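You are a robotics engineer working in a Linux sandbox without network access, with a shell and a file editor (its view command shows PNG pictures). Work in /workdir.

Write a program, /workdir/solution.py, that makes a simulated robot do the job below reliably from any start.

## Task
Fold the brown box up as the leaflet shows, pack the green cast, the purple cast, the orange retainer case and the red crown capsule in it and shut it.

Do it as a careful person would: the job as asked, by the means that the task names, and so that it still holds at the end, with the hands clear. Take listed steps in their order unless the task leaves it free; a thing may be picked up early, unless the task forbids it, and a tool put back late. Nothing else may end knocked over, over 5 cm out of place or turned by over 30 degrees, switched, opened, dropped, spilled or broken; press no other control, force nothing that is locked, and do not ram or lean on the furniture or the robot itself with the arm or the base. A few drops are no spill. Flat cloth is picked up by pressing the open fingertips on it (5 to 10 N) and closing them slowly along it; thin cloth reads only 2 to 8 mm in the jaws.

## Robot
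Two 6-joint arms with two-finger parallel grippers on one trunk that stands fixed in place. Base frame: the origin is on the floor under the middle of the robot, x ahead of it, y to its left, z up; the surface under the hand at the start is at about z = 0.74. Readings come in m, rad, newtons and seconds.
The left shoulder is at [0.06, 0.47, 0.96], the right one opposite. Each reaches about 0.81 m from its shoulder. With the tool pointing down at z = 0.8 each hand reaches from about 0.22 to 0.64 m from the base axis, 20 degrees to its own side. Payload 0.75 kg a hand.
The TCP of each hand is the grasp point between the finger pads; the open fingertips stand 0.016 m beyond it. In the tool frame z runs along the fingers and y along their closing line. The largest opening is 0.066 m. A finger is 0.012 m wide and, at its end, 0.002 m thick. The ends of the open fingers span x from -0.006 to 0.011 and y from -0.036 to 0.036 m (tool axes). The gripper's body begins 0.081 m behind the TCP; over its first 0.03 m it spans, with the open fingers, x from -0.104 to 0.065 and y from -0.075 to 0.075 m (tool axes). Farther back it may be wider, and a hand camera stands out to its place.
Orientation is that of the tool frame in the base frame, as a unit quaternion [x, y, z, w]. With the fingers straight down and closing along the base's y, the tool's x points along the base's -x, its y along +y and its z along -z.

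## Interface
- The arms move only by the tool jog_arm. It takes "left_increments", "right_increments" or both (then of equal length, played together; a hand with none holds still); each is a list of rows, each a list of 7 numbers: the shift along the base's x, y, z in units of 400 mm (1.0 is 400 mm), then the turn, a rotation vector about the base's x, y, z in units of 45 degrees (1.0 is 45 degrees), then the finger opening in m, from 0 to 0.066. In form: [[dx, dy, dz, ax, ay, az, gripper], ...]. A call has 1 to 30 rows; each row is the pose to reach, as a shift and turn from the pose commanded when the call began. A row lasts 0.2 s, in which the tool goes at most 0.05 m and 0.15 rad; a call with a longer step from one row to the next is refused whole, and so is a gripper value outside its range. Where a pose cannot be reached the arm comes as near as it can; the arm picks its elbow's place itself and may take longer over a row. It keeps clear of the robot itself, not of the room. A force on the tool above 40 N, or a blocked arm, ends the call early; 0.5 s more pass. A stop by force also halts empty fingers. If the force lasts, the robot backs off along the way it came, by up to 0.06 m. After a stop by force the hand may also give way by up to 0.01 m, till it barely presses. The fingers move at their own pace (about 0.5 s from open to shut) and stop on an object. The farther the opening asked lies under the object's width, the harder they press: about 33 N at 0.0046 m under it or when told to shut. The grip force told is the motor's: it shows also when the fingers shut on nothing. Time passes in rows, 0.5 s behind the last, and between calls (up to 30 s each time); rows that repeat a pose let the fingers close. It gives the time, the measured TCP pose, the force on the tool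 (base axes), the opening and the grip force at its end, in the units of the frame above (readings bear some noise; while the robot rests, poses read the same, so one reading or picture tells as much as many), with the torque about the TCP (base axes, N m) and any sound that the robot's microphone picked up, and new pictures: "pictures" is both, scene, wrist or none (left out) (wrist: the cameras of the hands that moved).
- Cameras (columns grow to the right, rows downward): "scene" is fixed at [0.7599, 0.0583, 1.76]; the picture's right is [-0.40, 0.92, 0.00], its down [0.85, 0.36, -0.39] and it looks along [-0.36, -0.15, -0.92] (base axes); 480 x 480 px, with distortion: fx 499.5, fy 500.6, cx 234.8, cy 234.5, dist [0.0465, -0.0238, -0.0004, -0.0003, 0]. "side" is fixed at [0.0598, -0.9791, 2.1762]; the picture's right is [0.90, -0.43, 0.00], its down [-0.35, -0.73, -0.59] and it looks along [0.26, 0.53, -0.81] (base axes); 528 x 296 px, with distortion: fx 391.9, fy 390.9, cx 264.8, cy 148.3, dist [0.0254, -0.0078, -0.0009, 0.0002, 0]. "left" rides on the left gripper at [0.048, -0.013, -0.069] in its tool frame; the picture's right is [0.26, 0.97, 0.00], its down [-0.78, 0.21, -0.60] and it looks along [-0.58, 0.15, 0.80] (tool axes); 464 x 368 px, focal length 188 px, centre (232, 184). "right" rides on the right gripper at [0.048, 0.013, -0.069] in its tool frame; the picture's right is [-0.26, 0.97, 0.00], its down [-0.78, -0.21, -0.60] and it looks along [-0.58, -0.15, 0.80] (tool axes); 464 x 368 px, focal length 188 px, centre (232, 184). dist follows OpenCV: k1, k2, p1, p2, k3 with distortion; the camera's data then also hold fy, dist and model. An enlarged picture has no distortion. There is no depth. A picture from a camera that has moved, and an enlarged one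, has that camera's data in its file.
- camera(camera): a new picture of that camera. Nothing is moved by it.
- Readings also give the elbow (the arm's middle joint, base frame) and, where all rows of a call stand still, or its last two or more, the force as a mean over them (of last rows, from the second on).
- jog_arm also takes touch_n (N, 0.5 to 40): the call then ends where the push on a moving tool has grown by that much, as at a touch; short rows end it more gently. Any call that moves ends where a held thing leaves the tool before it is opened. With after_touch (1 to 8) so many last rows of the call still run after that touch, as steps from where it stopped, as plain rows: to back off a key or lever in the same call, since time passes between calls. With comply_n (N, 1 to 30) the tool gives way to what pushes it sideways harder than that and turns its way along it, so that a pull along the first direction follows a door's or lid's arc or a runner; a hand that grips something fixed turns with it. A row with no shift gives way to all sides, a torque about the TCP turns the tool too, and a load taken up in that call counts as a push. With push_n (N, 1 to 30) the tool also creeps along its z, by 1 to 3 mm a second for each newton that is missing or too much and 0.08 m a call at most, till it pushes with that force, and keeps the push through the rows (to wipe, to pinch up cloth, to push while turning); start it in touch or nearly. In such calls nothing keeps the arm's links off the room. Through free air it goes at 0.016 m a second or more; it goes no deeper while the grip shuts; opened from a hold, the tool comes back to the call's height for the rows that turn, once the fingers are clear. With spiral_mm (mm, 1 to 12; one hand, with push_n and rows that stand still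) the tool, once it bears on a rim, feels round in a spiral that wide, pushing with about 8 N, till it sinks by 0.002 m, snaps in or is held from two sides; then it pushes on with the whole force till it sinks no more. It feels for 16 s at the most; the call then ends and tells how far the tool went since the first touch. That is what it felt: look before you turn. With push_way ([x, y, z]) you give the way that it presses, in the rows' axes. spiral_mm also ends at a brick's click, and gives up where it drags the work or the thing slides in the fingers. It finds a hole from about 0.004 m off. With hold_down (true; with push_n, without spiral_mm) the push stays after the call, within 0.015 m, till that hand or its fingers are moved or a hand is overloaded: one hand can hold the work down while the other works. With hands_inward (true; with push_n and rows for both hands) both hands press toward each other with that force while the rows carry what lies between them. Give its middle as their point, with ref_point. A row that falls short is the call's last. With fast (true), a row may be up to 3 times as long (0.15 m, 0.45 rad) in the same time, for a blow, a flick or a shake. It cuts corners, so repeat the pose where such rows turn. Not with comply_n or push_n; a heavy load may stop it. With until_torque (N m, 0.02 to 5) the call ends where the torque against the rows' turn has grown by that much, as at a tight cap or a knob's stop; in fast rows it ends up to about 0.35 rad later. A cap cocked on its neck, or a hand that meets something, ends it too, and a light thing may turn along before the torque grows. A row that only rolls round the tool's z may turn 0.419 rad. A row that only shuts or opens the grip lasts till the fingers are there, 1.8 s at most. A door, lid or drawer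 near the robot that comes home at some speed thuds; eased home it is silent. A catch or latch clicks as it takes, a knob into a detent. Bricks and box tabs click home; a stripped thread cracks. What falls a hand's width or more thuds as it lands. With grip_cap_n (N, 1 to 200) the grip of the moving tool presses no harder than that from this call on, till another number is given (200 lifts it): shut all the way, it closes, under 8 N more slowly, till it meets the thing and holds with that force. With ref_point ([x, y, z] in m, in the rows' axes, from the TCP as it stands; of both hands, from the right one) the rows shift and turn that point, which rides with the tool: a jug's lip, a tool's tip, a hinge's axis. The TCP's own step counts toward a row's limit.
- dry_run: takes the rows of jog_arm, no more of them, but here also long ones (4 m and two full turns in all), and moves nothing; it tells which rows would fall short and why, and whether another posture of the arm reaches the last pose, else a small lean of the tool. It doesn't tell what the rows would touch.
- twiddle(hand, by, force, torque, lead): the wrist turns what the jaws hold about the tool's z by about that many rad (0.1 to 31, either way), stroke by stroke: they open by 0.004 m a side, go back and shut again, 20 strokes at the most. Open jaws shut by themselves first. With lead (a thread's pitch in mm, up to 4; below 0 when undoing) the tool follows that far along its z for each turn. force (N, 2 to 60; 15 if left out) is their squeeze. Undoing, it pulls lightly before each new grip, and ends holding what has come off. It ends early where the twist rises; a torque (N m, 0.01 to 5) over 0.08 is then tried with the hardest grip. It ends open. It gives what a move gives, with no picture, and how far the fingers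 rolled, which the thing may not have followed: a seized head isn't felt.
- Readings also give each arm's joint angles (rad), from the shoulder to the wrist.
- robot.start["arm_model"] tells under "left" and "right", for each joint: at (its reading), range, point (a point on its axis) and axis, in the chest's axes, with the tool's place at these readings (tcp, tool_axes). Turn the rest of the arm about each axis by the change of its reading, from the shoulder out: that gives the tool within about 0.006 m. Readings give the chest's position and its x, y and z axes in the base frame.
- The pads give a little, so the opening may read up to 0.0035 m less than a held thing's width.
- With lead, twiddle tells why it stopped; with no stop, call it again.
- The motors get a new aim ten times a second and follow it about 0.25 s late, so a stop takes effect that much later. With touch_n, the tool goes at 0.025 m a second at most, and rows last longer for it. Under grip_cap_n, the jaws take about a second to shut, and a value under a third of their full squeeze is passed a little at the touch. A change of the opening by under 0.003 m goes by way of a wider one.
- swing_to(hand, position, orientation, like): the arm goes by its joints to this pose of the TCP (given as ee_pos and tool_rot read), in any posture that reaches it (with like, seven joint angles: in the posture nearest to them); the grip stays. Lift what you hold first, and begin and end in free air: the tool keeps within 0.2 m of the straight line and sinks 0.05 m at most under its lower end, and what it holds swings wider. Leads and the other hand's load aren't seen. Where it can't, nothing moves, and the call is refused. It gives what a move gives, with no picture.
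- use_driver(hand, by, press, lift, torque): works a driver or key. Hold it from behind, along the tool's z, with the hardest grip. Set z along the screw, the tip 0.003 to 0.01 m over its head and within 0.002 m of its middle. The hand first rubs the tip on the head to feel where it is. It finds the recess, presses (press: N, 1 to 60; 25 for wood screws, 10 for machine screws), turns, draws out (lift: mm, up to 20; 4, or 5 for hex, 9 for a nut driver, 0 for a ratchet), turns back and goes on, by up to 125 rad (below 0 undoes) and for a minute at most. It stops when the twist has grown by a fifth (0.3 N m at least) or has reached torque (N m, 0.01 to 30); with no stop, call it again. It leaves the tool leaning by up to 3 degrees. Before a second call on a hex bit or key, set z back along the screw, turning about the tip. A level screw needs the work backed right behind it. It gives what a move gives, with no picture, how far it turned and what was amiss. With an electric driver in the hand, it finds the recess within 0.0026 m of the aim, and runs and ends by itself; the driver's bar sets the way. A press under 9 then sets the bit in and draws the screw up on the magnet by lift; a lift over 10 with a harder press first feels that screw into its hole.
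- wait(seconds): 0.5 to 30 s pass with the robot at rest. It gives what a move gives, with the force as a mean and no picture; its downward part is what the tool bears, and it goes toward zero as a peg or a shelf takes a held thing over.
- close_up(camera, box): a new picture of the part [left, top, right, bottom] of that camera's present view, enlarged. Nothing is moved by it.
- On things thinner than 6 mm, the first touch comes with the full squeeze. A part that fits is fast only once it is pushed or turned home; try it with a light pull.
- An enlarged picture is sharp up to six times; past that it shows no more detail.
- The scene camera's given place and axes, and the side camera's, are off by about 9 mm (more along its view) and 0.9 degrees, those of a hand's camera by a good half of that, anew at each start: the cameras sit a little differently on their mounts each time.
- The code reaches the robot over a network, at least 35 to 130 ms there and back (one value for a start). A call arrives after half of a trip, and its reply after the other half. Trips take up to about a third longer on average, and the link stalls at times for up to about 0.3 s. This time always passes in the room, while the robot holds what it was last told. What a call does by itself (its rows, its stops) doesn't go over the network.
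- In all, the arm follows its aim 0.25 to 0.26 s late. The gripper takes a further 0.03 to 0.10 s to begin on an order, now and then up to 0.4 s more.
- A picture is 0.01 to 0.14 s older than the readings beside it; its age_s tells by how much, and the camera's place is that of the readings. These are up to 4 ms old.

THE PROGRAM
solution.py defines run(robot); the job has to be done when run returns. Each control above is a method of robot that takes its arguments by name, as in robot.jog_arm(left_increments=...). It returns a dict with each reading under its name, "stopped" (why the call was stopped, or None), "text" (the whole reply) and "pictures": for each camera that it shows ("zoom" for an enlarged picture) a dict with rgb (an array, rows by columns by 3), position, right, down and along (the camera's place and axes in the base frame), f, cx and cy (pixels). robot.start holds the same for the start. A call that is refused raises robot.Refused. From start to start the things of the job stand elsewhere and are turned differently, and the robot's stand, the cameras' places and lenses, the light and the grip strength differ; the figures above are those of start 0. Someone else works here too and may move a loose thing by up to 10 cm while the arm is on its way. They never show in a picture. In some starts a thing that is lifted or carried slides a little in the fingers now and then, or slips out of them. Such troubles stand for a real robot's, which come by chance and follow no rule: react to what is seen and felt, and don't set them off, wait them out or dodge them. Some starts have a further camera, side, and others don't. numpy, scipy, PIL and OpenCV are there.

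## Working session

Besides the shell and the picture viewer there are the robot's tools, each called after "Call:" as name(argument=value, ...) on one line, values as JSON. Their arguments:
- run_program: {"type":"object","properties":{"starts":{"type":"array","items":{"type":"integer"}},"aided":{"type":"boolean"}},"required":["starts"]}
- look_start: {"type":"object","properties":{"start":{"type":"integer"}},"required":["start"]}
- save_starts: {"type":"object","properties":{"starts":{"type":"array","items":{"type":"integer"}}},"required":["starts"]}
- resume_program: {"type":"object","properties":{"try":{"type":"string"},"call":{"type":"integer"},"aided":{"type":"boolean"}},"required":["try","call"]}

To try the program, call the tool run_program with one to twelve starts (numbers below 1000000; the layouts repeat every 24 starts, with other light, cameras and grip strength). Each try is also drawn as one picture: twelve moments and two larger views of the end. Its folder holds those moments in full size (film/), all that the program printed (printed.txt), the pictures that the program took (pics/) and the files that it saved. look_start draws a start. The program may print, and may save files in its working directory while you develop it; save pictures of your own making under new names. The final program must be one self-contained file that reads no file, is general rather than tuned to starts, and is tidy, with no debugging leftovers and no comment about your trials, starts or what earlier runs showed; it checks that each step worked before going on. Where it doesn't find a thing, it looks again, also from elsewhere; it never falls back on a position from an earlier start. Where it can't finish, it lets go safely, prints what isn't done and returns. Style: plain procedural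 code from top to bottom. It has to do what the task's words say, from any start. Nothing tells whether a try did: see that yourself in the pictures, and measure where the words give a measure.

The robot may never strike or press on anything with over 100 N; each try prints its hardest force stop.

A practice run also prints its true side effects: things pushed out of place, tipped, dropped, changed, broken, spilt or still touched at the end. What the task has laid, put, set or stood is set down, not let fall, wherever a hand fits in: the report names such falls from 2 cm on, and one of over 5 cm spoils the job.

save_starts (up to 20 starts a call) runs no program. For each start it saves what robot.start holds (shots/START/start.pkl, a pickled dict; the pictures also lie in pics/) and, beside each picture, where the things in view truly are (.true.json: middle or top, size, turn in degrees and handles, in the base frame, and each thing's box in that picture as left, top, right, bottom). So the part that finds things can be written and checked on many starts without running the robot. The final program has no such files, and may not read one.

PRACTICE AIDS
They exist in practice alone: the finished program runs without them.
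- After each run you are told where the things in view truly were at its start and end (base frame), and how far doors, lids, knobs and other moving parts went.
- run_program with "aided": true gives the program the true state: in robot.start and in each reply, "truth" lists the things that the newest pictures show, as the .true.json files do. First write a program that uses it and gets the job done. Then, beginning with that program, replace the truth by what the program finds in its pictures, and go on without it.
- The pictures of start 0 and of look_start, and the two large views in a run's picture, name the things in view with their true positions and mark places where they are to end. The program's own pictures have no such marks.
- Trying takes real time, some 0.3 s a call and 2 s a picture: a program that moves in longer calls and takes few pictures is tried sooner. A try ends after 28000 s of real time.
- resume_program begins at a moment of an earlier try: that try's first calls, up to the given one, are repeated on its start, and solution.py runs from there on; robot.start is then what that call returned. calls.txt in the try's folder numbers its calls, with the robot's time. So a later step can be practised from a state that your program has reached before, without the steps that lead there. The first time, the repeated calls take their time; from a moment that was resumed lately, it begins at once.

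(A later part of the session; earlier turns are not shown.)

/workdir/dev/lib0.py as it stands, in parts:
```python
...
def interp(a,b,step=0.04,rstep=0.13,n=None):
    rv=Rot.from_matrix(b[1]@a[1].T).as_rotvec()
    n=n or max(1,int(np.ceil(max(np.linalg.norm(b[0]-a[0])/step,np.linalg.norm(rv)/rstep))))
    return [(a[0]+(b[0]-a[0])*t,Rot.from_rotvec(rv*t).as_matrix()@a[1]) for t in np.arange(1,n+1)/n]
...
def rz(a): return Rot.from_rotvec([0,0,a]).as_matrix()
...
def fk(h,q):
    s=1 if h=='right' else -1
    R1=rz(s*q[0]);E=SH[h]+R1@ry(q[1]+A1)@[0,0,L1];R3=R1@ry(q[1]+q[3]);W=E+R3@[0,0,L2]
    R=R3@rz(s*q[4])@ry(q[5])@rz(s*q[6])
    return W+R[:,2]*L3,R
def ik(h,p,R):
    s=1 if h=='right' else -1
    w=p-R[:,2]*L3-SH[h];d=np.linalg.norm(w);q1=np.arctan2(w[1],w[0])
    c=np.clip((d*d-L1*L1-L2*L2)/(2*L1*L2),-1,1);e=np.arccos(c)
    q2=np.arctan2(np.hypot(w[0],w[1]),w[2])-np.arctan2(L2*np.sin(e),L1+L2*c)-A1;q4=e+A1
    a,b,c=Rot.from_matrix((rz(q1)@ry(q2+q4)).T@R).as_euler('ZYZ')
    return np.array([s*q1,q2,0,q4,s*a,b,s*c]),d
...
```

Call:
run_program(starts=[15,8], aided=true)

```text
start 15: the program ran to its end; ended at 105 s after 53 calls; force stops 0; side effects: none; picture: runs/008_start15/film.png
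truly, at the start (base frame, m): brown box middle [0.38, 0.018, 0.741], turned 0.0 degrees; green cast middle [0.328, -0.244, 0.758], turned -88.0 degrees; brown box inside top [0.38, 0.02, 0.743], turned 0.0 degrees; purple cast middle [0.433, -0.324, 0.758], turned -88.0 degrees; orange retainer case middle [0.431, -0.238, 0.757], turned -88.0 degrees; red crown capsule middle [0.333, -0.333, 0.755], turned -88.0 degrees; teal t-shirt middle [0.436, -0.55, 0.785], its own corners (two of the hem, then the upper outer ends) [[0.48, -0.414, 0.746], [0.454, -0.55, 0.745], [0.359, -0.464, 0.747], [0.515, -0.48, 0.745]], the middle of its top edge [0.427, -0.69, 0.753], 13% lying open; brown box left side middle [0.266, 0.019, 0.741], turned to -0.0 degrees (shut 90.0, open 0.0); dispatch tray middle [0.381, -0.284, 0.746], turned -88.0 degrees; brown box left front ear middle [0.265, -0.088, 0.741], turned to -0.0 degrees (shut 90.0, open 0.0); brown box left back ear middle [0.267, 0.123, 0.741], turned to 0.0 degrees (shut 90.0, open 0.0); brown box front wall middle [0.379, -0.086, 0.741], turned to -0.0 degrees (shut 90.0, open 0.0); brown box back wall middle [0.381, 0.123, 0.741], turned to -0.0 degrees (shut 90.0, open 0.0); brown box wall top middle [0.379, -0.112, 0.741], turned to -0.0 degrees (shut 90.0, open 0.0); grey laundry basket middle [0.565, -0.55, 0.765], turned -90.0 degrees; brown box inner wall middle [0.379, -0.137, 0.741], turned to 0.0 degrees (shut 90.0, open 0.0)
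truly, at the end (base frame, m): brown box middle [0.38, 0.018, 0.741], turned 0.0 degrees; green cast middle [0.328, -0.244, 0.758], turned -88.0 degrees; brown box inside top [0.38, 0.02, 0.743], turned 0.0 degrees; purple cast middle [0.433, -0.324, 0.758], turned -88.0 degrees; orange retainer case middle [0.431, -0.238, 0.757], turned -88.0 degrees; red crown capsule middle [0.333, -0.333, 0.755], turned -88.0 degrees; brown box lid flap middle [0.382, 0.316, 0.741], turned to 0.0 degrees (shut 90.0, open 0.0); dispatch tray middle [0.381, -0.284, 0.746], turned -88.0 degrees; brown box left lid wing middle [0.277, 0.225, 0.741], turned to 0.0 degrees (shut 90.0, open 0.0); brown box lid middle [0.381, 0.222, 0.741], turned to 0.0 degrees (shut 90.0, open 0.0); teal t-shirt middle [0.436, -0.55, 0.785], its own corners (two of the hem, then the upper outer ends) [[0.48, -0.414, 0.746], [0.454, -0.55, 0.745], [0.359, -0.464, 0.747], [0.515, -0.48, 0.745]], the middle of its top edge [0.427, -0.69, 0.753], 13% lying open; brown box left back ear middle [0.267, 0.123, 0.741], turned to 0.0 degrees (shut 90.0, open 0.0); brown box right lid wing middle [0.486, 0.224, 0.741], turned to 0.0 degrees (shut 90.0, open 0.0); brown box back wall middle [0.381, 0.123, 0.741], turned to -0.0 degrees (shut 90.0, open 0.0); brown box inner wall middle [0.379, -0.137, 0.741], turned to 0.0 degrees (shut 90.0, open 0.0); folded teal t-shirt middle [0.502, 0.503, 0.769], turned -89.0 degrees
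truly, parts that move: brown box left side turns from 90 (shut) to 0 (open) degrees: -0 at the start, -0 to -0 on the way, -0 at the end; brown box left front ear turns from 90 (shut) to 0 (open) degrees: -0 at the start, -0 to -0 on the way, -0 at the end; brown box left back ear turns from 90 (shut) to 0 (open) degrees: 0 at the start, 0 to 0 on the way, 0 at the end; brown box front wall turns from 90 (shut) to 0 (open) degrees: -0 at the start, -0 to -0 on the way, -0 at the end; brown box back wall turns from 90 (shut) to 0 (open) degrees: -0 at the start, -0 to -0 on the way, -0 at the end; brown box wall top turns from 90 (shut) to 0 (open) degrees: -0 at the start, -0 to -0 on the way, -0 at the end; brown box inner wall turns from 90 (shut) to 0 (open) degrees: 0 at the start, 0 to 0 on the way, 0 at the end; brown box lid flap turns from 90 (shut) to 0 (open) degrees: 0 at the start, 0 to 0 on the way, 0 at the end
122.85056400299072

start 8: the program ran to its end; ended at 105 s after 53 calls; force stops 0; side effects: none; picture: runs/008_start8/film.png
truly, at the start (base frame, m): brown box middle [0.351, 0.011, 0.741], turned -2.0 degrees; green cast middle [0.339, -0.219, 0.758], turned -92.0 degrees; brown box inside top [0.351, 0.013, 0.743], turned -2.0 degrees; purple cast middle [0.438, -0.306, 0.758], turned -92.0 degrees; orange retainer case middle [0.442, -0.22, 0.757], turned -92.0 degrees; red crown capsule middle [0.338, -0.308, 0.755], turned -92.0 degrees; brown box back wall middle [0.354, 0.116, 0.741], turned to -0.0 degrees (shut 90.0, open 0.0); brown box right side middle [0.465, 0.007, 0.741], turned to 0.0 degrees (shut 90.0, open 0.0); brown box left side middle [0.237, 0.015, 0.741], turned to 0.0 degrees (shut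 90.0, open 0.0); brown box right back ear middle [0.468, 0.111, 0.741], turned to 0.0 degrees (shut 90.0, open 0.0); brown box left back ear middle [0.24, 0.119, 0.741], turned to 0.0 degrees (shut 90.0, open 0.0); brown box front wall middle [0.347, -0.093, 0.741], turned to -0.0 degrees (shut 90.0, open 0.0); dispatch tray middle [0.389, -0.262, 0.746], turned -92.0 degrees; brown box lid middle [0.358, 0.215, 0.741], turned to 0.0 degrees (shut 90.0, open 0.0); brown box wall top middle [0.346, -0.119, 0.741], turned to -0.0 degrees (shut 90.0, open 0.0); brown box right front ear middle [0.461, -0.099, 0.741], turned to -0.0 degrees (shut 90.0, open 0.0)
truly, at the end (base frame, m): brown box middle [0.351, 0.011, 0.741], turned -2.0 degrees; green cast middle [0.339, -0.219, 0.758], turned -92.0 degrees; brown box inside top [0.351, 0.013, 0.743], turned -2.0 degrees; purple cast middle [0.438, -0.306, 0.758], turned -92.0 degrees; orange retainer case middle [0.442, -0.22, 0.757], turned -92.0 degrees; red crown capsule middle [0.338, -0.308, 0.755], turned -92.0 degrees; brown box lid flap middle [0.361, 0.309, 0.741], turned to 0.0 degrees (shut 90.0, open 0.0); brown box left lid wing middle [0.254, 0.221, 0.741], turned to 0.0 degrees (shut 90.0, open 0.0); dispatch tray middle [0.389, -0.262, 0.746], turned -92.0 degrees; brown box lid middle [0.358, 0.215, 0.741], turned to 0.0 degrees (shut 90.0, open 0.0); teal t-shirt middle [0.386, -0.55, 0.785], its own corners (two of the hem, then the upper outer ends) [[0.43, -0.414, 0.746], [0.405, -0.55, 0.745], [0.309, -0.464, 0.747], [0.465, -0.48, 0.745]], the middle of its top edge [0.377, -0.689, 0.753], 13% lying open; folded teal t-shirt middle [0.451, 0.503, 0.769], turned -89.0 degrees; brown box right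 lid wing middle [0.462, 0.214, 0.741], turned to 0.0 degrees (shut 90.0, open 0.0); brown box inner wall middle [0.345, -0.144, 0.741], turned to 0.0 degrees (shut 90.0, open 0.0); brown box left back ear middle [0.24, 0.119, 0.741], turned to 0.0 degrees (shut 90.0, open 0.0); brown box back wall middle [0.354, 0.116, 0.741], turned to -0.0 degrees (shut 90.0, open 0.0)
truly, parts that move: brown box back wall turns from 90 (shut) to 0 (open) degrees: -0 at the start, -0 to -0 on the way, -0 at the end; brown box right side turns from 90 (shut) to 0 (open) degrees: 0 at the start, 0 to 0 on the way, 0 at the end; brown box left side turns from 90 (shut) to 0 (open) degrees: 0 at the start, 0 to 0 on the way, 0 at the end; brown box right back ear turns from 90 (shut) to 0 (open) degrees: 0 at the start, 0 to 0 on the way, 0 at the end; brown box left back ear turns from 90 (shut) to 0 (open) degrees: 0 at the start, 0 to 0 on the way, 0 at the end; brown box front wall turns from 90 (shut) to 0 (open) degrees: -0 at the start, -0 to -0 on the way, -0 at the end; brown box lid turns from 90 (shut) to 0 (open) degrees: 0 at the start, 0 to 0 on the way, 0 at the end; brown box wall top turns from 90 (shut) to 0 (open) degrees: -0 at the start, -0 to -0 on the way, -0 at the end
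126.73594832420349
```

```bash
cd /workdir; ls runs
```

```text
003_start9
004_start0
005_start0
006_start15
007_start1
008_start15
008_start8
```

```bash
cd /workdir; cat >> dev/lib0.py <<'E'
JI=[0,1,3,4,5,6]
def jac(h,q):
    p,R=fk(h,q);J=np.zeros((6,6))
    for k,j in enumerate(JI):
        d=np.array(q,float);d[j]+=1e-5;p2,R2=fk(h,d)
        J[:3,k]=(p2-p)/1e-5;J[3:,k]=Rot.from_matrix(R2@R.T).as_rotvec()/1e-5
    return J
E
cat > tmp/t.py <<'E'
exec(open('dev/lib0.py').read())
for st in(15,8):
  out,log,T,sc=pickle.load(open(f'runs/008_start{st}/cal.pkl','rb'))
  for h in('left','right'):
    D=[];U=[];V=[];prev=None
    for l in log:
        qm=ik(h,np.array(l[h+'_ee_pos']),Rot.from_quat(l[h+'_tool_rot']).as_matrix())[0];qc=ik(h,*l['cmd'][h])[0]
        if prev is not None and np.abs(qc-prev).max()>1e-4:
            D.append((qc-qm)[JI]);U.append(-jac(h,qm).T@np.r_[l[h+'_force'],l[h+'_wrist_torque']]);V.append((qc-prev)[JI])
        prev=qc
    D,U,V=map(np.array,(D,U,V))
    for k in range(6):
        A=np.c_[D[:,k],np.ones(len(D))];c=np.linalg.lstsq(A,U[:,k],rcond=None)[0]
        big=np.abs(V[:,k])>0.08;A2=np.c_[np.sign(V[big,k]),np.ones(big.sum())];c2=np.linalg.lstsq(A2,D[big,k],rcond=None)[0]
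        print(st,h,k,'kp,b',c.round(2),'res',(U[:,k]-A@c).std().round(2),'sdU',U[:,k].std().round(2),'| lag,bias mrad',(c2*1000).round(1),'res',((D[big,k]-A2@c2).std()*1000).round(1))
out,log,T,sc=pickle.load(open(f'runs/008_start15/cal.pkl','rb'))
ims=[o[1]['rgb'][:,:,::-1] for o in out[0:6]+out[12:18]]
cv2.imwrite('tmp/a.png',np.vstack([np.hstack(ims[r*4:r*4+4]) for r in range(3)]))
E
python3 tmp/t.py
```

```text
15 left 0 kp,b [-15.55  -0.26] res 0.59 sdU 0.6 | lag,bias mrad [ 4.  -1.1] res 3.6
15 left 1 kp,b [-18.11  -0.76] res 0.92 sdU 0.97 | lag,bias mrad [  9.3 -26.9] res 13.1
15 left 2 kp,b [251.08   1.49] res 1.97 sdU 2.97 | lag,bias mrad [ 1.5 -5.7] res 7.0
15 left 3 kp,b [-4.69  0.1 ] res 0.21 sdU 0.21 | lag,bias mrad [2.9 1.6] res 3.8
15 left 4 kp,b [-27.98   0.65] res 2.02 sdU 2.03 | lag,bias mrad [ 1.3 -0.9] res 6.3
15 left 5 kp,b [-0.5   0.01] res 0.03 sdU 0.03 | lag,bias mrad [ 2.6 -2.1] res 4.9
15 right 0 kp,b [66.51  0.31] res 0.78 sdU 0.82 | lag,bias mrad [ 1.9 -0.1] res 4.2
15 right 1 kp,b [-22.78  -0.91] res 0.95 sdU 1.03 | lag,bias mrad [ 13.9 -20.7] res 11.5
15 right 2 kp,b [245.5    1.68] res 2.32 sdU 3.43 | lag,bias mrad [ 2.6 -9. ] res 8.4
15 right 3 kp,b [ 8.8  -0.04] res 0.22 sdU 0.23 | lag,bias mrad [2.7 2.2] res 3.7
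15 right 4 kp,b [-134.09    0.34] res 2.01 sdU 2.19 | lag,bias mrad [5.  0.7] res 4.0
15 right 5 kp,b [1.01 0.01] res 0.04 sdU 0.04 | lag,bias mrad [ 3.6 -1.5] res 6.5
8 left 0 kp,b [-14.8   -0.13] res 0.54 sdU 0.54 | lag,bias mrad [ 4.  -0.3] res 2.7
8 left 1 kp,b [-3.26 -0.38] res 0.7 sdU 0.7 | lag,bias mrad [  8.6 -25.6] res 13.2
8 left 2 kp,b [244.61   1.64] res 1.59 sdU 2.45 | lag,bias mrad [ 3.6 -6.7] res 6.3
8 left 3 kp,b [0.59 0.05] res 0.21 sdU 0.21 | lag,bias mrad [3.2 2. ] res 3.0
8 left 4 kp,b [-24.96   0.5 ] res 1.65 sdU 1.66 | lag,bias mrad [1.6 1.4] res 5.8
8 left 5 kp,b [0.48 0.  ] res 0.04 sdU 0.04 | lag,bias mrad [ 3.7 -2.7] res 4.2
8 right 0 kp,b [ 8.84 -0.28] res 0.71 sdU 0.71 | lag,bias mrad [ 3.  -1.3] res 4.2
8 right 1 kp,b [-22.1  -1. ] res 1.09 sdU 1.15 | lag,bias mrad [ 17.5 -21.3] res 5.6
8 right 2 kp,b [273.13   1.18] res 1.32 sdU 3.34 | lag,bias mrad [10.9 -7.6] res 5.3
8 right 3 kp,b [-9.89  0.06] res 0.21 sdU 0.22 | lag,bias mrad [ 3.9 -0.3] res 3.7
8 right 4 kp,b [-218.27   -0.21] res 1.68 sdU 2.13 | lag,bias mrad [2.8 2.1] res 2.4
8 right 5 kp,b [ 0.18 -0.01] res 0.05 sdU 0.05 | lag,bias mrad [ 4.6 -0.2] res 4.9
```

View /workdir/tmp/a.png

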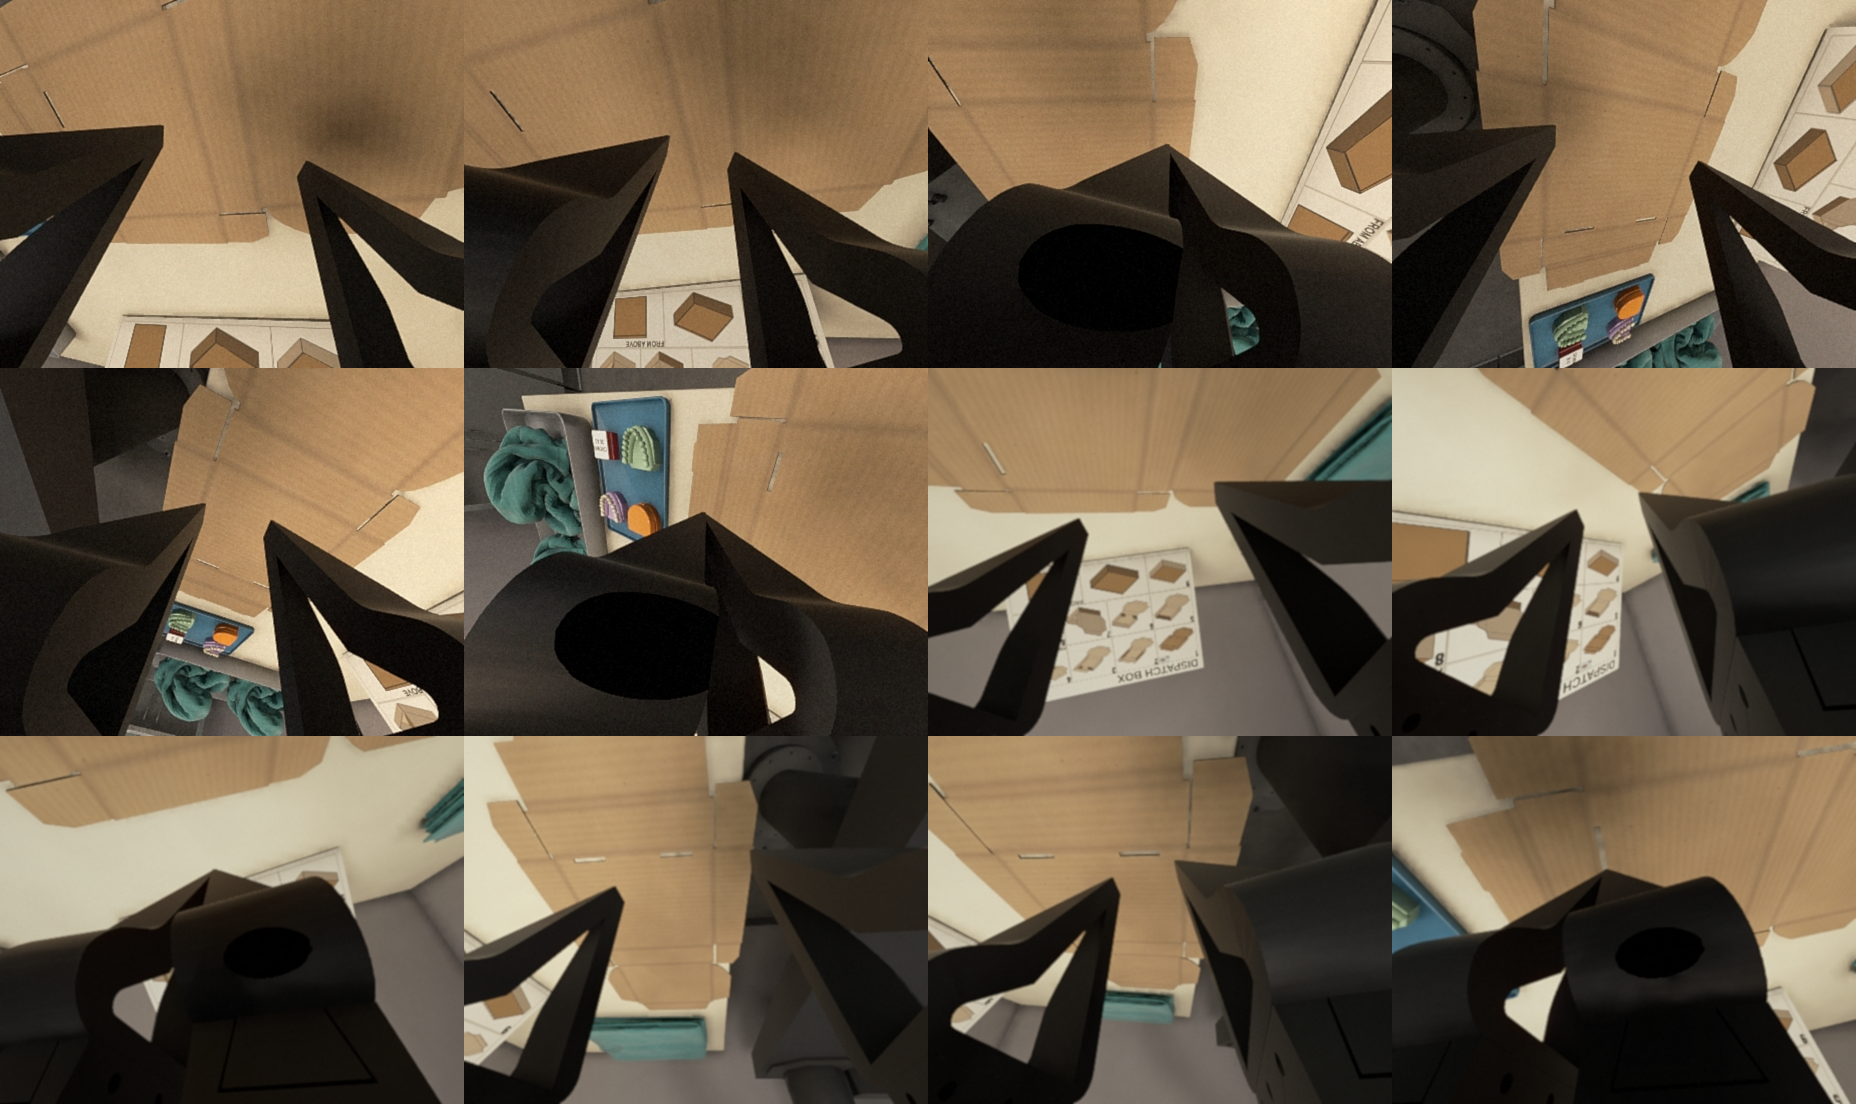

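```bash
cd /workdir; cat > tmp/t.py <<'E'
exec(open('dev/lib0.py').read())
from scipy.optimize import least_squares
def feats(h,q):
    p,R=fk(h,q);J=jac(h,q);z=R[:,2]
    s=1 if h=='right' else -1
    # gravity levers: upper arm, forearm, hand
    W=p-L3*z;eps=1e-5;F=np.zeros((6,4))
    def hs(q):
        p,R=fk(h,q);return np.array([np.cos(q[1]+A1),np.cos(q[1]+q[3]),R[2,2],R[2,0]])
    for k,j in enumerate(JI):
        d=np.array(q,float);d[j]+=eps;F[k]=-(hs(d)-hs(q))/eps
    return F
for st in(15,8):
  out,log,T,sc=pickle.load(open(f'runs/008_start{st}/cal.pkl','rb'))
  for h in('left','right'):
    Q=[];FF=[];idx=[];M=[];prev=None
    for l in log:
        c=l['cmd'][h]
        if prev is not None and np.abs(c[0]-prev[0]).max()>1e-5:
            for x in interp(prev,c,n=12):
                q=ik(h,*x)[0];Q.append(q[JI]);FF.append(feats(h,q))
            idx.append(len(Q)-1);M.append(ik(h,np.array(l[h+'_ee_pos']),Rot.from_quat(l[h+'_tool_rot']).as_matrix())[0][JI])
        prev=c
    Q,FF,M=map(np.array,(Q,FF,M))
    for k in range(6):
        cols={0:[],1:[0,1,2],2:[1,2],3:[2],4:[2],5:[3]}[k]
        def sim(x):
            e=Q[:,k]+FF[:,k][:,cols]@x[2:]+x[1];m=e[0];o=[]
            for v in e:
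                m=min(max(m,v-abs(x[0])),v+abs(x[0]));o.append(m)
            return np.array(o)[idx]-M[:,k]
        r=least_squares(sim,np.r_[0.006,0,np.zeros(len(cols))],loss='soft_l1',f_scale=0.003)
        print(st,h,k,(r.x*1000).round(1),'res',(r.fun.std()*1000).round(1), (r.fun*1000).round(0).astype(int) if k==1 else '')
E
python3 tmp/t.py
```

```text
15 left 0 [3.5 0.7] res 2.8 
15 left 1 [  23.2 -105.7   25.1  116.6   35.5] res 4.5 [12  1  0 -3 -3 -5 -4  5  4 -2 -2  2  1 -2  0 10 11 -4 -2  2 -2  0  1  0]
15 left 2 [  8.   49.3 -46.  -13.1] res 5.2 
15 left 3 [ 1.2 -1.6 15.2] res 3.2 
15 left 4 [ 3.1  0.1 10.8] res 4.5 
15 left 5 [ 1.7  0.6 -7.3] res 4.3 
15 right 0 [3.1 0.8] res 2.8 
15 right 1 [ 22.4  15.2  41.7 -20.9   4.1] res 4.2 [-12 -12   2   0   6   4   1  -1   2   1  -3   0  -2  -3  -4  -1   3   3  -3  -3   1  -2   5   2   2]
15 right 2 [9.3 4.5 2.1 1.3] res 7.3 
15 right 3 [ 2.9 -1.1  6.8] res 3.8 
15 right 4 [ 4.4 -0.5  3.5] res 4.4 
15 right 5 [  5.8  -0.9 -13.5] res 4.9 
8 left 0 [3.  0.8] res 1.9 
8 left 1 [17.9 10.  27.3 -3.1 -0.9] res 5.6 [22  7  8  2  0 -5 -6 -1  2 -1 -3 -1  1 -2 -1  5  5  1 -2 -3 -2  1 -2  0]
8 left 2 [ 5.4  7.3 -1.5  1. ] res 5.2 
8 left 3 [ 2.3 -1.7  6.7] res 2.9 
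8 left 4 [ 5.5 -1.3 13.2] res 4.5 
8 left 5 [ 2.6  2.3 -2.3] res 4.3 
8 right 0 [2.6 0.2] res 2.9 
8 right 1 [ 22.1  26.7  29.2 -22.   -7.3] res 2.8 [ 0 -1  0 10  0 -1  3  0 -3 -3 -1  2 -2 -1 -1 -1 -3 -3  2  1  3  4  0  0  2]
8 right 2 [  9.6 -12.9  20.6  -0.6] res 4.3 
8 right 3 [ 3.7 -0.6  1.8] res 3.2 
8 right 4 [ 5.4  1.  -0.6] res 3.6 
8 right 5 [4.1 0.9 7.8] res 3.9 
```

```bash
cd /workdir; cat > tmp/t.py <<'E'
import numpy as np
np.set_printoptions(suppress=True,precision=1,linewidth=160)
top=[(104,260),(212,223),(212,207),(235,204),(277,96),(537,93),(580,114),(615,134),(641,158),(655,180),(660,200),(677,200),(677,188),(817,187),(817,179),(667,179),(667,89),(726,58),(822,56),(822,51),(1301,45),(1301,50),(1416,49),(1477,78),(1478,169),(1304,172),(1450,174),(1450,186),(1597,194),(1598,249),(1607,254),(1608,349),(1600,355),(1285,251),(1299,361)]
bot=[(108,688),(218,721),(219,737),(241,739),(286,847),(546,843),(590,820),(622,798),(648,774),(660,752),(665,733),(683,732),(683,742),(830,742),(830,750),(674,752),(675,843),(735,872),(831,871),(831,877),(1310,869),(1310,865),(1425,862),(1484,832),(1483,741),(1308,742),(1455,737),(1455,724),(1602,713),(1602,659),(1611,654),(1610,558),(1601,553),(1289,665),(1302,555)]
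c=np.array([1066,460.5]);a=np.arctan2(7,479)*0.75
def f(p):
    d=(np.array(p,float)-c);X=-d[:,1];Y=-d[:,0]
    return np.c_[X*np.cos(a)+Y*np.sin(a),-X*np.sin(a)+Y*np.cos(a)]*0.3314
A=f(top);B=f(bot)*[-1,1]
print([tuple(x) for x in ((A+B)/2).round(1).tolist()]);print(np.abs(A-B).mean(0),(A-B).mean(0))
E
python3 tmp/t.py
```

```text
[(70.9, 318.2), (82.5, 282.0), (87.8, 281.9), (88.7, 274.4), (124.4, 260.0), (124.3, 173.8), (117.0, 159.4), (110.0, 148.3), (102.1, 139.7), (94.8, 135.4), (88.3, 133.7), (88.2, 127.9), (91.8, 127.9), (92.0, 80.4), (94.6, 80.4), (95.0, 131.1), (124.9, 130.9), (134.9, 111.2), (135.1, 79.4), (136.9, 79.4), (136.5, -79.4), (135.1, -79.4), (134.7, -117.5), (124.9, -137.4), (94.8, -137.4), (94.5, -79.5), (93.3, -128.1), (89.2, -128.1), (86.0, -176.8), (67.9, -177.0), (66.3, -180.0), (34.6, -180.0), (32.8, -177.1), (68.6, -73.2), (32.1, -77.7)]
[0.7 0.3] [-0.3  0.1]
```

```bash
cd /workdir; cat > dev/vis0.py <<'E'
from scipy.optimize import least_squares
HALF=np.array([(0,318.2),(70.9,318.2),(82.5,282),(87.8,282),(88.2,274.4),(124.4,260),(124.4,173.8),(117,159.4),(110,148.3),(102.1,139.7),(94.8,135.4),None or (94.8,131),(124.9,131),(135,111.2),(135,79.4),(136.7,79.4),(136.7,-79.4),(135,-79.4),(135,-117.5),(124.9,-137.4),(94.7,-137.4),(89.2,-134),(86,-177),(67.9,-177),(66.3,-180),(34.6,-180),(32.8,-177),(0,-177)])/1000
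OUT=np.vstack([HALF,(HALF*[-1,1])[::-1][1:-1]])
def samples(step=0.004):
    P=[];N=[]
    polys=[(OUT,1)]+[(np.array([(s*32.1,-73.2),(s*68.6,-73.2),(s*68.6,-77.7),(s*32.1,-77.7)])/1000,-s) for s in(1,-1)]
    for poly,sg in polys[:1]:
        for a,b in zip(poly,np.roll(poly,-1,0)):
            L=np.linalg.norm(b-a)
            if L<0.009: continue
            t=(b-a)/L
            for s in np.arange(0.003,L-0.002,step): P.append(a+t*s);N.append(sg*np.array([-t[1],t[0]]))
    return np.c_[P,np.full(len(P),0.003)],np.c_[N,np.zeros(len(N))]
def campose(p): return np.array(p['position'],float),Rot.from_matrix(np.stack([p['right'],p['down'],p['along']],1)).as_matrix()
def project(p,pose,P):
    d=(P-pose[0])@pose[1];z=np.maximum(d[:,2],1e-3);x=d[:,0]/z;y=d[:,1]/z
    if 'dist' in p:
        k=p['dist'];r=x*x+y*y;g=1+k[0]*r+k[1]*r*r
        x,y=x*g+2*k[2]*x*y+k[3]*(r+2*x*x),y*g+k[2]*(r+2*y*y)+2*k[3]*x*y
    return np.c_[p['cx']+p['f']*x,p['cy']+p.get('fy',p['f'])*y],d[:,2]
def feature(rgb):
    f=cv2.GaussianBlur(rgb.astype('f4'),(0,0),0.7)
    return f
def search(p,pose,P,N,w):
    f=feature(p['rgb']);H,W=f.shape[:2]
    uv,z=project(p,pose,P);T=np.cross(N,[0,0,1.]);t=project(p,pose,P+T*1e-3)[0]-uv;t/=np.linalg.norm(t,axis=1)[:,None]+1e-12
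    n=np.c_[-t[:,1],t[:,0]];n*=np.sign(((project(p,pose,P+N*1e-3)[0]-uv)*n).sum(1))[:,None]
    ok=(z>0.03)&(uv[:,0]>4)&(uv[:,0]<W-5)&(uv[:,1]>4)&(uv[:,1]<H-5)
    s=np.arange(-w-4,w+4.01,0.5);prof=0
    for dt in(-1,0,1):
        m=uv[:,None]+n[:,None]*s[None,:,None]+dt*t[:,None]
        prof=prof+cv2.remap(f,m[...,0].astype('f4'),m[...,1].astype('f4'),cv2.INTER_LINEAR,borderMode=cv2.BORDER_REPLICATE)/3
    b=prof[...,2];c=np.log((prof[...,0]+4)/(prof[...,2]+4));k=8
    # card is darker than the table in blue and redder
    g=(b[:,k+2:-k+2]-b[:,k-2:-k-2])/(b[:,k+2:-k+2]+b[:,k-2:-k-2]+1)
    valid=(prof[:,:-2*k,0]>70)&(c[:,:-2*k]-c[:,2*k:]>0.12)&(prof[:,2*k:,0]>70)
    ga=b[:,k+1:-k+1]-b[:,k-1:-k-1]
    sc=np.where(valid,ga,0);i=sc.argmax(1);r=np.arange(len(i));ok&=(sc[r,i]>4)&(i>0)&(i<sc.shape[1]-1)
    i=np.clip(i,1,sc.shape[1]-2);a,m,e=ga[r,i-1],ga[r,i],ga[r,i+1]
    d=s[k:-k][i]+0.5*np.clip(0.5*(a-e)/(a-2*m+e-1e-9),-1,1)
    return P[ok],(uv+n*d[:,None])[ok],n[ok]
def fitcam(p,P,N,pose=None,ws=(22,14,8,4,3)):
    pose0=pose or campose(p);x=np.zeros(6)
    mk=lambda x:(pose0[0]+x[:3],Rot.from_rotvec(x[3:]).as_matrix()@pose0[1])
    for w in ws:
        Q,uv,n=search(p,mk(x),P,N,w)
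        res=lambda x:np.r_[((project(p,mk(x),Q)[0]-uv)*n).sum(1),x[:3]/0.01*w/3,x[3:]/0.05*w/3]
        r=least_squares(res,x,loss='cauchy',f_scale=w/6);x=r.x
    return mk(x),x,(Q,uv,n),np.median(np.abs(r.fun[:-6])) if len(Q) else 9
E
cat > tmp/t.py <<'E'
exec(open('dev/lib0.py').read());exec(open('dev/vis0.py').read())
P,N=samples();ims=[];ALL={}
for st,yaw in((15,-0.4),(8,-1.8)):
  out,log,T,sc=pickle.load(open(f'runs/008_start{st}/cal.pkl','rb'))
  B=rz(np.radians(yaw));C=np.array(T['brown box']['centre']);C[2]=0.74
  for h,p,l in out:
    pose,x,(Q,uv,n),e=fitcam(p,P@B.T+C,N@B.T)
    R=Rot.from_quat(l[h+'_tool_rot']).as_matrix();dR=Rot.from_rotvec(x[3:]).as_matrix()
    tp=np.array(l[h+'_ee_pos']);dt=pose[0]+dR@(tp-p['position'])-tp
    print(st,h[0],len(Q),round(e,2),'tcp',(dt*1000).round(1),'rot',np.degrees(x[3:]).round(1),'tool',np.degrees(R.T@x[3:]).round(1),np.array(l[h+'_joint angles'])[JI].round(1))
    ALL.setdefault((st,h),[]).append((p,l,pose,Q-C,uv,n))
    im=p['rgb'][:,:,::-1].copy()
    for u,z in zip(*project(p,pose,P@B.T+C)):
        if z>0.02 and abs(u).max()<1000: cv2.circle(im,tuple(np.round(u).astype(int).tolist()),1,(0,0,255),-1)
    ims.append(im)
pickle.dump(ALL,open('tmp/all.pkl','wb'))
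cv2.imwrite('tmp/a.png',np.vstack([np.hstack(ims[r*9:r*9+3]) for r in range(2)]))
E
python3 tmp/t.py
```

```text
15 l 82 0.1 tcp [ 3.3 -3.2 -1.8] rot [-1.9  1.2 -0.3] tool [2.2 0.3 0.4] [0.7 0.5 1.5 0.3 1.1 0. ]
15 l 54 0.09 tcp [ 5.1 -0.2 -4.6] rot [-0.9  1.3 -0. ] tool [ 1.4  0.8 -0.1] [0.9 0.5 1.6 0.  1.  0.4]
15 l 44 0.07 tcp [-0.8 -3.1 -3.1] rot [-1.7  1.8 -0.9] tool [ 1.3 -2.2  0.6] [ 0.7  0.7  1.1 -0.1  1.2 -1.1]
15 l 139 0.06 tcp [ 3.4  1.6 -7.9] rot [0.1 2.  0.3] tool [2.1 0.1 0.1] [ 1.2  0.5  1.5 -0.6  1.1 -0.1]
15 l 96 0.08 tcp [ 0.5 -5.8 -4.1] rot [-1.7  1.4 -0.1] tool [ 1.7 -1.5  0.1] [ 0.9  0.4  1.7  0.1  1.1 -0.6]
15 l 41 0.12 tcp [ 6.  -2.9  0.8] rot [-1.1  0.2  0.2] tool [ 1.1 -0.1 -0.2] [0.9 0.6 1.3 0.7 0.8 0.4]
15 l 124 0.1 tcp [ 1.6  0.3 -8.8] rot [-0.2  2.4 -0.1] tool [ 2.2 -0.9  0.6] [ 1.   0.9  0.8 -0.5  1.4 -0.7]
15 l 82 0.06 tcp [ 4.6 -6.5 -1. ] rot [-1.5  0.4  0.7] tool [ 1.3 -0.8 -0.6] [ 0.8  0.4  1.9  0.6  0.7 -0.2]
15 l 98 0.06 tcp [ 9.3 -0.7 -3.3] rot [-0.3  0.9  0.3] tool [ 0.5  0.5 -0.7] [ 1.   0.7  1.3 -0.1  0.7  0.4]
15 l 100 0.05 tcp [ 6.2 -1.  -5.1] rot [-0.4  1.5  0. ] tool [ 1.4  0.7 -0.2] [ 1.1  0.7  1.3 -0.2  1.   0.3]
15 l 51 0.06 tcp [ 3.9 -0.2 -4. ] rot [0.1 1.  0.5] tool [-0.3  0.9 -0.6] [0.8 0.7 1.3 0.  1.  1. ]
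15 l 30 0.06 tcp [-0.8 -4.7  0.8] rot [-2.2  2.2 -0.1] tool [ 1.6 -2.7 -0. ] [ 0.9  0.6  1.4  0.3  1.  -1.1]
15 r 139 0.07 tcp [10.1  3.2  5.3] rot [-0.5 -0.5 -1.6] tool [ 1.4 -0.3  1.1] [ 1.2  0.7  1.1 -0.3  1.   0.9]
15 r 114 0.09 tcp [0.2 7.4 4.7] rot [-0.3  1.  -0.6] tool [-0.2  0.5  1. ] [ 0.6  0.6  1.4  0.6  0.8 -0.8]
15 r 94 0.08 tcp [12.2  3.   6.1] rot [-0.8 -0.  -1.9] tool [ 1.7 -0.1  1.1] [ 1.   0.7  1.1 -0.5  0.8  1.1]
15 r 183 0.11 tcp [-2.3  4.   2.1] rot [-0.8  0.5 -1.2] tool [-0.5  0.7  1.2] [ 1.   0.4  1.6  0.   1.  -0.8]
15 r 118 0.11 tcp [-3.6  4.8  2. ] rot [-0.5  0.9 -0.8] tool [-0.7  0.4  0.9] [ 1.   0.4  1.9  0.1  0.6 -0.9]
15 r 74 0.06 tcp [11.   1.3  1.5] rot [-1.4 -0.1 -1.2] tool [ 1.5 -0.1  1.1] [1.  0.5 1.6 0.1 0.8 0.8]
15 r 81 0.06 tcp [11.4 -3.9 -1. ] rot [-2.2 -0.2 -0.8] tool [ 1.7 -1.2  1.1] [0.9 0.6 1.3 0.3 1.2 1.3]
15 r 58 0.09 tcp [11.7 -2.7 -1.1] rot [-1.9  0.3 -0.8] tool [ 1.6 -0.5  1.3] [0.9 0.6 1.4 0.4 1.1 1.1]
15 r 28 0.07 tcp [-1.9  0.1  1.8] rot [0.2 1.1 0.1] tool [-1.  -0.4  0.4] [ 0.7  0.9  1.1  0.7  1.1 -1.3]
15 r 132 0.08 tcp [5.8 5.8 2.6] rot [-0.8  0.1 -1.3] tool [0.8 0.6 1.1] [1.  0.6 1.4 0.  0.9 0.1]
15 r 123 0.08 tcp [12.  -2.4  0.5] rot [-1.7  0.7 -1. ] tool [ 1.7 -0.5  1.2] [0.9 0.4 1.6 0.4 0.9 1.1]
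15 r 64 0.06 tcp [13.1  1.7  1.7] rot [-1.5 -0.6 -1.4] tool [ 1.6 -0.3  1.4] [ 1.1  0.8  1.1 -0.1  1.2  1. ]
8 l 115 0.13 tcp [-1.3 -1.  11.4] rot [-2.3  3.9  3.4] tool [ 4.3  1.6 -3.4] [0.7 0.5 1.6 0.3 1.1 0.1]
8 l 62 0.08 tcp [-3.9  2.   5.7] rot [-1.3  3.9  3.7] tool [ 2.6  2.8 -3.9] [0.9 0.4 1.7 0.  0.9 0.5]
8 l 99 0.13 tcp [-3.7  8.8  7.9] rot [-1.9  3.6  2.4] tool [ 3.  -2.5 -2.7] [ 0.8  0.6  1.2 -0.1  1.2 -1. ]
8 l 184 0.1 tcp [-1.6 14.1 -0.7] rot [0.3 3.8 4.6] tool [ 4.6  2.1 -3.2] [ 1.3  0.5  1.6 -0.6  1.2 -0.1]
8 l 139 0.13 tcp [-2.2  4.4  7.7] rot [-1.4  4.4  3.1] tool [ 4.2 -1.1 -3.5] [ 0.9  0.3  1.7  0.1  1.1 -0.6]
8 l 78 0.17 tcp [ 9.9  4.5 14.1] rot [-2.2  5.3  1.8] tool [ 3.1  2.8 -4.3] [1.  0.6 1.4 0.7 0.8 0.4]
8 l 121 0.06 tcp [-1.5 13.5 -2.1] rot [-1.1  4.3  3.4] tool [ 5.  -0.8 -2.3] [ 1.   0.9  0.9 -0.5  1.4 -0.6]
8 l 146 0.1 tcp [ 3.8  0.9 10.7] rot [-2.2  4.   3.1] tool [ 3.5  0.4 -4.3] [ 0.9  0.3  1.9  0.6  0.7 -0.2]
8 l 90 0.18 tcp [  0.2 -11.  -14.5] rot [ 1.1 -1.1  6. ] tool [-4.2 -0.7 -4.5] [ 1.   0.6  1.4 -0.2  0.6  0.5]
8 l 128 0.07 tcp [0.5 9.  3.1] rot [-0.4  4.6  3.4] tool [ 3.1  3.1 -3.7] [ 1.2  0.6  1.4 -0.2  1.   0.4]
8 l 61 0.08 tcp [-1.  -1.   6.5] rot [-1.1  3.7  4. ] tool [ 0.2  3.2 -4.5] [0.9 0.7 1.3 0.  1.  1. ]
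8 l 56 0.18 tcp [-1.4 12.7  8.2] rot [-2.4  3.5  2.3] tool [ 2.1 -3.5 -2.5] [ 1.   0.6  1.5  0.3  1.  -1.1]
8 r 154 0.07 tcp [ 0.7 -6.3  3.2] rot [ 2.2  3.7 -2.3] tool [-2.1  2.2  3.9] [ 1.2  0.6  1.2 -0.4  0.9  1. ]
8 r 56 0.07 tcp [ 0.4 -1.1  5.5] rot [ 3.1  2.7 -2.3] tool [-3.7  2.   2.2] [0.9 0.8 1.  0.  1.3 0.7]
8 r 93 0.09 tcp [ 2.4 -6.9  3.6] rot [ 3.4  1.7 -3.5] tool [-2.2  1.2  4.5] [ 0.8  0.4  1.7 -0.1  0.7  1. ]
8 r 88 0.2 tcp [-13.    7.3   1.6] rot [ 1.2 -3.7 -3.8] tool [-2.8 -3.5  3. ] [0.9 0.8 1.  0.2 1.3 1.2]
8 r 125 0.1 tcp [ 12.2 -16.2 -12.2] rot [ 2.8  2.9 -0.6] tool [-1.5  3.1  2.2] [ 1.3  0.7  1.4 -0.8  1.1  1.8]
8 r 60 0.2 tcp [-0.7  6.3 -4.3] rot [ 2.6  1.  -3.7] tool [-2.   0.5  4.1] [ 1.   0.4  1.7 -0.2  1.   0.9]
8 r 61 0.33 tcp [ -0.7 -12.  -29.9] rot [ 5.7 -5.9 -1.9] tool [-5.5 -5.9  2.4] [ 0.9  0.6  1.4 -0.1  1.2  0.9]
8 r 148 0.1 tcp [ 3.3 -0.3 11.1] rot [ 2.9  3.3 -3.4] tool [-2.7  3.   3.8] [0.9 0.2 1.8 0.2 1.  1. ]
8 r 53 0.23 tcp [ 21.   -5.1 -25.4] rot [ 4.8  1.9 -5.6] tool [-3.2  0.2  7. ] [ 1.2  0.4  1.8 -0.6  1.   0.6]
8 r 91 0.54 tcp [-18.9   6.5 -37.8] rot [ 8.8  2.1 -2.4] tool [ 0.5 -9.3 -0.8] [ 0.7  0.5  1.8  0.6  1.1 -1.4]
8 r 140 0.1 tcp [ 8.2 -5.1 10.6] rot [ 3.3  2.3 -4.1] tool [-2.8 -0.   5. ] [0.7 0.4 1.8 0.4 0.6 0.2]
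8 r 113 0.07 tcp [-4.8 -3.5  2.8] rot [ 2.3  3.1 -2.7] tool [-0.3  3.9  2.6] [ 1.1  0.4  1.5 -0.3  1.3  1.6]
```

```bash
cd /workdir; cat > tmp/t.py <<'E'
exec(open('dev/lib0.py').read());exec(open('dev/vis0.py').read())
P,N=samples()
def feats(q):
    def hs(h,q):
        p,R=fk(h,q);return np.array([np.cos(q[1]+A1),np.cos(q[1]+q[3]),R[2,2],R[2,0]])
    h,q=q;F=np.zeros((6,4))
    for k,j in enumerate(JI):
        d=np.array(q,float);d[j]+=1e-5;F[k]=-(hs(h,d)-hs(h,q))/1e-5
    return F
M=np.array([0.3*1.9,0.3*1.1,0.1*0.7,-0.01*0.7])*9.8
for st,yaw in((15,-0.4),(8,-1.8)):
  out,log,T,sc=pickle.load(open(f'runs/008_start{st}/cal.pkl','rb'))
  B=rz(np.radians(yaw));C=np.array(T['brown box']['centre']);C[2]=0.74;PW=P@B.T+C;NW=N@B.T
  for h in('left','right'):
    V=[]
    for hh,p,l in out:
        if hh!=h: continue
        t,R=np.array(l[h+'_ee_pos']),Rot.from_quat(l[h+'_tool_rot']).as_matrix();c,Rc=campose(p)
        q=ik(h,t,R)[0];V.append(dict(p=p,q=q,rel=(R.T@(c-t),R.T@Rc),tau=feats((h,q))@M,s=np.clip((ik(h,*l['cmd'][h])[0]-q)[JI]/0.003,-1,1)))
    def pose(x,v):
        q=v['q'].copy();q[JI]+=x[:6]+x[12:18]*v['tau'];t,R=fk(h,q)
        return t+R@(v['rel'][0]+x[6:9]),R@Rot.from_rotvec(x[9:12]).as_matrix()@v['rel'][1]
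    x=np.zeros(18);sig=np.r_[[0.04]*6,[0.004]*3,[0.008]*3,[0.01,0.005,0.005,0.05,0.05,0.1]]
    for w in(24,14,8,5,4,4):
        S_=[search(v['p'],pose(x,v),PW,NW,w) for v in V]
        res=lambda x:np.concatenate([((project(v['p'],pose(x,v),Q)[0]-uv)*n).sum(1) for v,(Q,uv,n) in zip(V,S_)]+[x/sig*0.3])
        r=least_squares(res,x,loss='cauchy',f_scale=w/4,x_scale=sig);x=r.x
    print(st,h,'rms px',r.fun[:-18].std().round(2),'off',np.degrees(x[:6]).round(1),'cam',(x[6:9]*1000).round(1),np.degrees(x[9:12]).round(1),'flex',(x[12:]*1000).round(1))
    for v in V:
        po=pose(x,v);p2,y,(Q,_,_),e=fitcam(v['p'],PW,NW,po,ws=(4,3,2));dR=Rot.from_rotvec(y[3:]).as_matrix()
        tp=fk(h,v['q'])[0];dt=p2[0]+dR@(tp-po[0])-tp
        q=v['q'].copy();q[JI]+=x[:6]+x[12:18]*v['tau']
        dq=np.linalg.solve(jac(h,v['q']),np.r_[dt,y[3:]])
        if len(Q)>80: print('   ',len(Q),round(e,2),(dt*1000).round(1),np.degrees(y[3:]).round(1),'dq',(dq*1000).round(0),'model tcp err',((fk(h,q)[0]-tp)*1000).round(1))
E
python3 tmp/t.py
```

```text
15 left rms px 0.45 off [-0.8 -0.  -0.4  2.2  1.  -1.8] cam [-4.3  0.7  7.2] [-0.2 -0.5  0.1] flex [-0.   0.2 -0.3  2.9 -3.2 46.2]
    81 0.09 [0.5 0.1 2. ] [-0.1  0.6 -0.1] dq [ -4.   3. -11.   5.  17.  -5.] model tcp err [ 0.2 -0.8  3.6]
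    139 0.06 [ 0.4  1.1 -0.2] [-0.2  0.1 -0.1] dq [-2. -5.  8.  0. -8. -1.] model tcp err [-0.3  4.3 -1. ]
    92 0.08 [ 0.3  0.2 -0.7] [-0.2 -0.   0. ] dq [-2. -0.  3.  2. -5. -3.] model tcp err [-0.6 -0.3  2.8]
    124 0.09 [-0.  -0.2 -0.1] [ 0.  -0.1  0. ] dq [ 1.  1. -2. -1.  1.  1.] model tcp err [-0.7  4.3 -1.8]
    82 0.05 [-2.5 -0.3  0.5] [ 0.1 -0.2  0.5] dq [  8.  -7.   9.  -5. -11.  16.] model tcp err [ 2.5 -1.3  4.3]
    98 0.05 [ 0.5  0.2 -0. ] [-0.1  0.2 -0.1] dq [-3.  1. -2.  8.  1. -8.] model tcp err [2.8 3.4 0.3]
    98 0.05 [0.9 0.6 0.3] [-0.1  0.2 -0. ] dq [-3. -1.  1.  5. -1. -6.] model tcp err [0.6 2.4 0.5]
15 right rms px 0.47 off [-0.2  0.8 -0.5 -0.8  1.4  1.5] cam [-8.7  4.3 -2.2] [ 0.1 -0.6 -0. ] flex [ 0.  -0.6 -1.4 -6.8 -5.3 49.6]
    139 0.06 [ 1.1  0.3 -0.3] [0.  0.2 0.2] dq [-3.  2. -4.  8.  0. -9.] model tcp err [ 4.1 -3.3 -1.4]
    113 0.08 [-0.1  2.4 -0.3] [ 0. -0.  0.] dq [ 4.  4. -7. -2. -0.  5.] model tcp err [-0.2 -2.  -2.9]
    94 0.07 [ 2.6  3.4 -0.5] [-0.4  0.6 -0.1] dq [ -2.  23. -47.  21.  30. -23.] model tcp err [ 3.8 -4.  -1.3]
    183 0.11 [ 1.3 -1.1  0.3] [0.1 0.3 0.1] dq [-6.  0. -1.  6.  3. -9.] model tcp err [ 2.2 -3.3 -1.5]
    118 0.1 [ 1.3 -0.4  0.2] [0.1 0.2 0.1] dq [ -5.   1.  -3.  10.   3. -14.] model tcp err [ 1.2 -2.3 -2.6]
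    81 0.08 [-0.4  0.8  0. ] [-0.3 -0.1  0.1] dq [ 3.  3. -7. -6.  6.  4.] model tcp err [ 1.5 -3.8 -1.9]
    132 0.07 [ 1.1 -0.3 -0.4] [0.1 0.2 0. ] dq [-3.  2. -3.  5.  1. -6.] model tcp err [ 2.4 -3.2 -2.2]
    123 0.08 [0.7 0.9 0.7] [-0.2  0.2 -0. ] dq [ -0.   5. -12.  -2.  11.   5.] model tcp err [ 1.1 -2.5 -2.6]
8 left rms px 0.67 off [-1.9 -0.  -0.6  4.4  1.9 -0.7] cam [ 1.4 -1.4 -3.4] [ 0.3  0.4 -0.3] flex [ 0.  -0.2  1.1 -3.9 -3.5 -1.1]
    116 0.12 [-0.5 -1.1  0.7] [ 0.3 -0.1  0. ] dq [ 4.  1. -5. -5.  4.  8.] model tcp err [0.9 0.1 7. ]
    94 0.13 [-1.8  0.7  2.7] [-0.3 -0.6 -0.4] dq [  3. -18.  23.  -3. -17.  -3.] model tcp err [-0.7  5.7  2.4]
    184 0.1 [ 0.1  1.9 -1.1] [-0.3 -0.2 -0.2] dq [ -1.  -7.  17.  -6. -14.   7.] model tcp err [ 1.  10.9 -2.1]
    139 0.12 [ 0.2  0.7 -0.1] [-0.2  0.   0. ] dq [-3. -2.  4.  3. -4. -4.] model tcp err [-0.7  1.6  4.8]
    121 0.06 [ 0.5  1.1 -1.7] [-0.5 -0.1 -0.3] dq [ -3. -11.  26.   0. -24.   6.] model tcp err [ 0.4 11.2 -3.2]
    147 0.09 [ 0.1  0.2 -0. ] [-0.  -0.  -0.1] dq [-0. -0.  0.  0.  0. -3.] model tcp err [ 5.7 -0.4  7.6]
    98 0.08 [ 0.5 -0.9 -0.4] [-0.   0.2  0. ] dq [-1.  4. -7.  6.  4. -3.] model tcp err [ 7.1  9.8 -0.3]
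    128 0.06 [ 0.6  1.3 -0.1] [-0.2  0.1 -0.3] dq [ -4.  -5.  10.   4. -10.  -9.] model tcp err [2.9 7.2 0.6]
8 right rms px 0.42 off [-1.4 -1.  -0.1  4.3 -0.3 -0. ] cam [-1.9 -2.4 -3.9] [-0.5 -0.1 -0. ] flex [ -0.    0.7   4.4   0.5 -15.9 -48.2]
    154 0.07 [-1.6  0.   0.5] [-0.  -0.1 -0.1] dq [ 4. -2.  3. -5.  1.  8.] model tcp err [ 1.2 -4.3 -1.4]
    92 0.09 [ 1.8 -0.3 -1.2] [-0.1  0.2 -0. ] dq [-4.  7. -7.  5.  5. -7.] model tcp err [ 0.7 -3.   2.4]
    99 0.09 [-0.   0.4  0. ] [-0.1  0.  -0. ] dq [ 1.  3. -6. -1.  5.  2.] model tcp err [0.4 0.5 5.3]
    136 0.06 [0.2 2.9 0. ] [-0.2  0.1 -0.5] dq [  1.  14. -26.   8.  17.  -6.] model tcp err [ 0.6 -9.8 -6. ]
    148 0.1 [2.5 1.1 3. ] [-0.3  0.7 -0. ] dq [ -7.  10. -25.   5.  28.  -2.] model tcp err [-1.2  1.7  5.2]
    82 0.09 [ 0.5 -0.  -0.5] [-0.   0.2  0.1] dq [-2.  1. -1.  3. -1. -5.] model tcp err [-3.7 -6.9 -3.4]
    156 0.09 [-0.2 -0.5 -1.3] [ 0.3  0.  -0.1] dq [-2.  0.  6.  6. -6. -8.] model tcp err [3.6 4.5 8.7]
    140 0.1 [1.6 0.5 1.4] [-0.1  0.8 -0.1] dq [ -4.   6. -18.  -3.  25.   8.] model tcp err [ 5.  -2.3  6.1]
    113 0.07 [0.2 0.9 0. ] [-0.3 -0.1 -0. ] dq [ 2.  5. -8. -3.  7.  2.] model tcp err [-5.2 -2.6 -1.5]
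```

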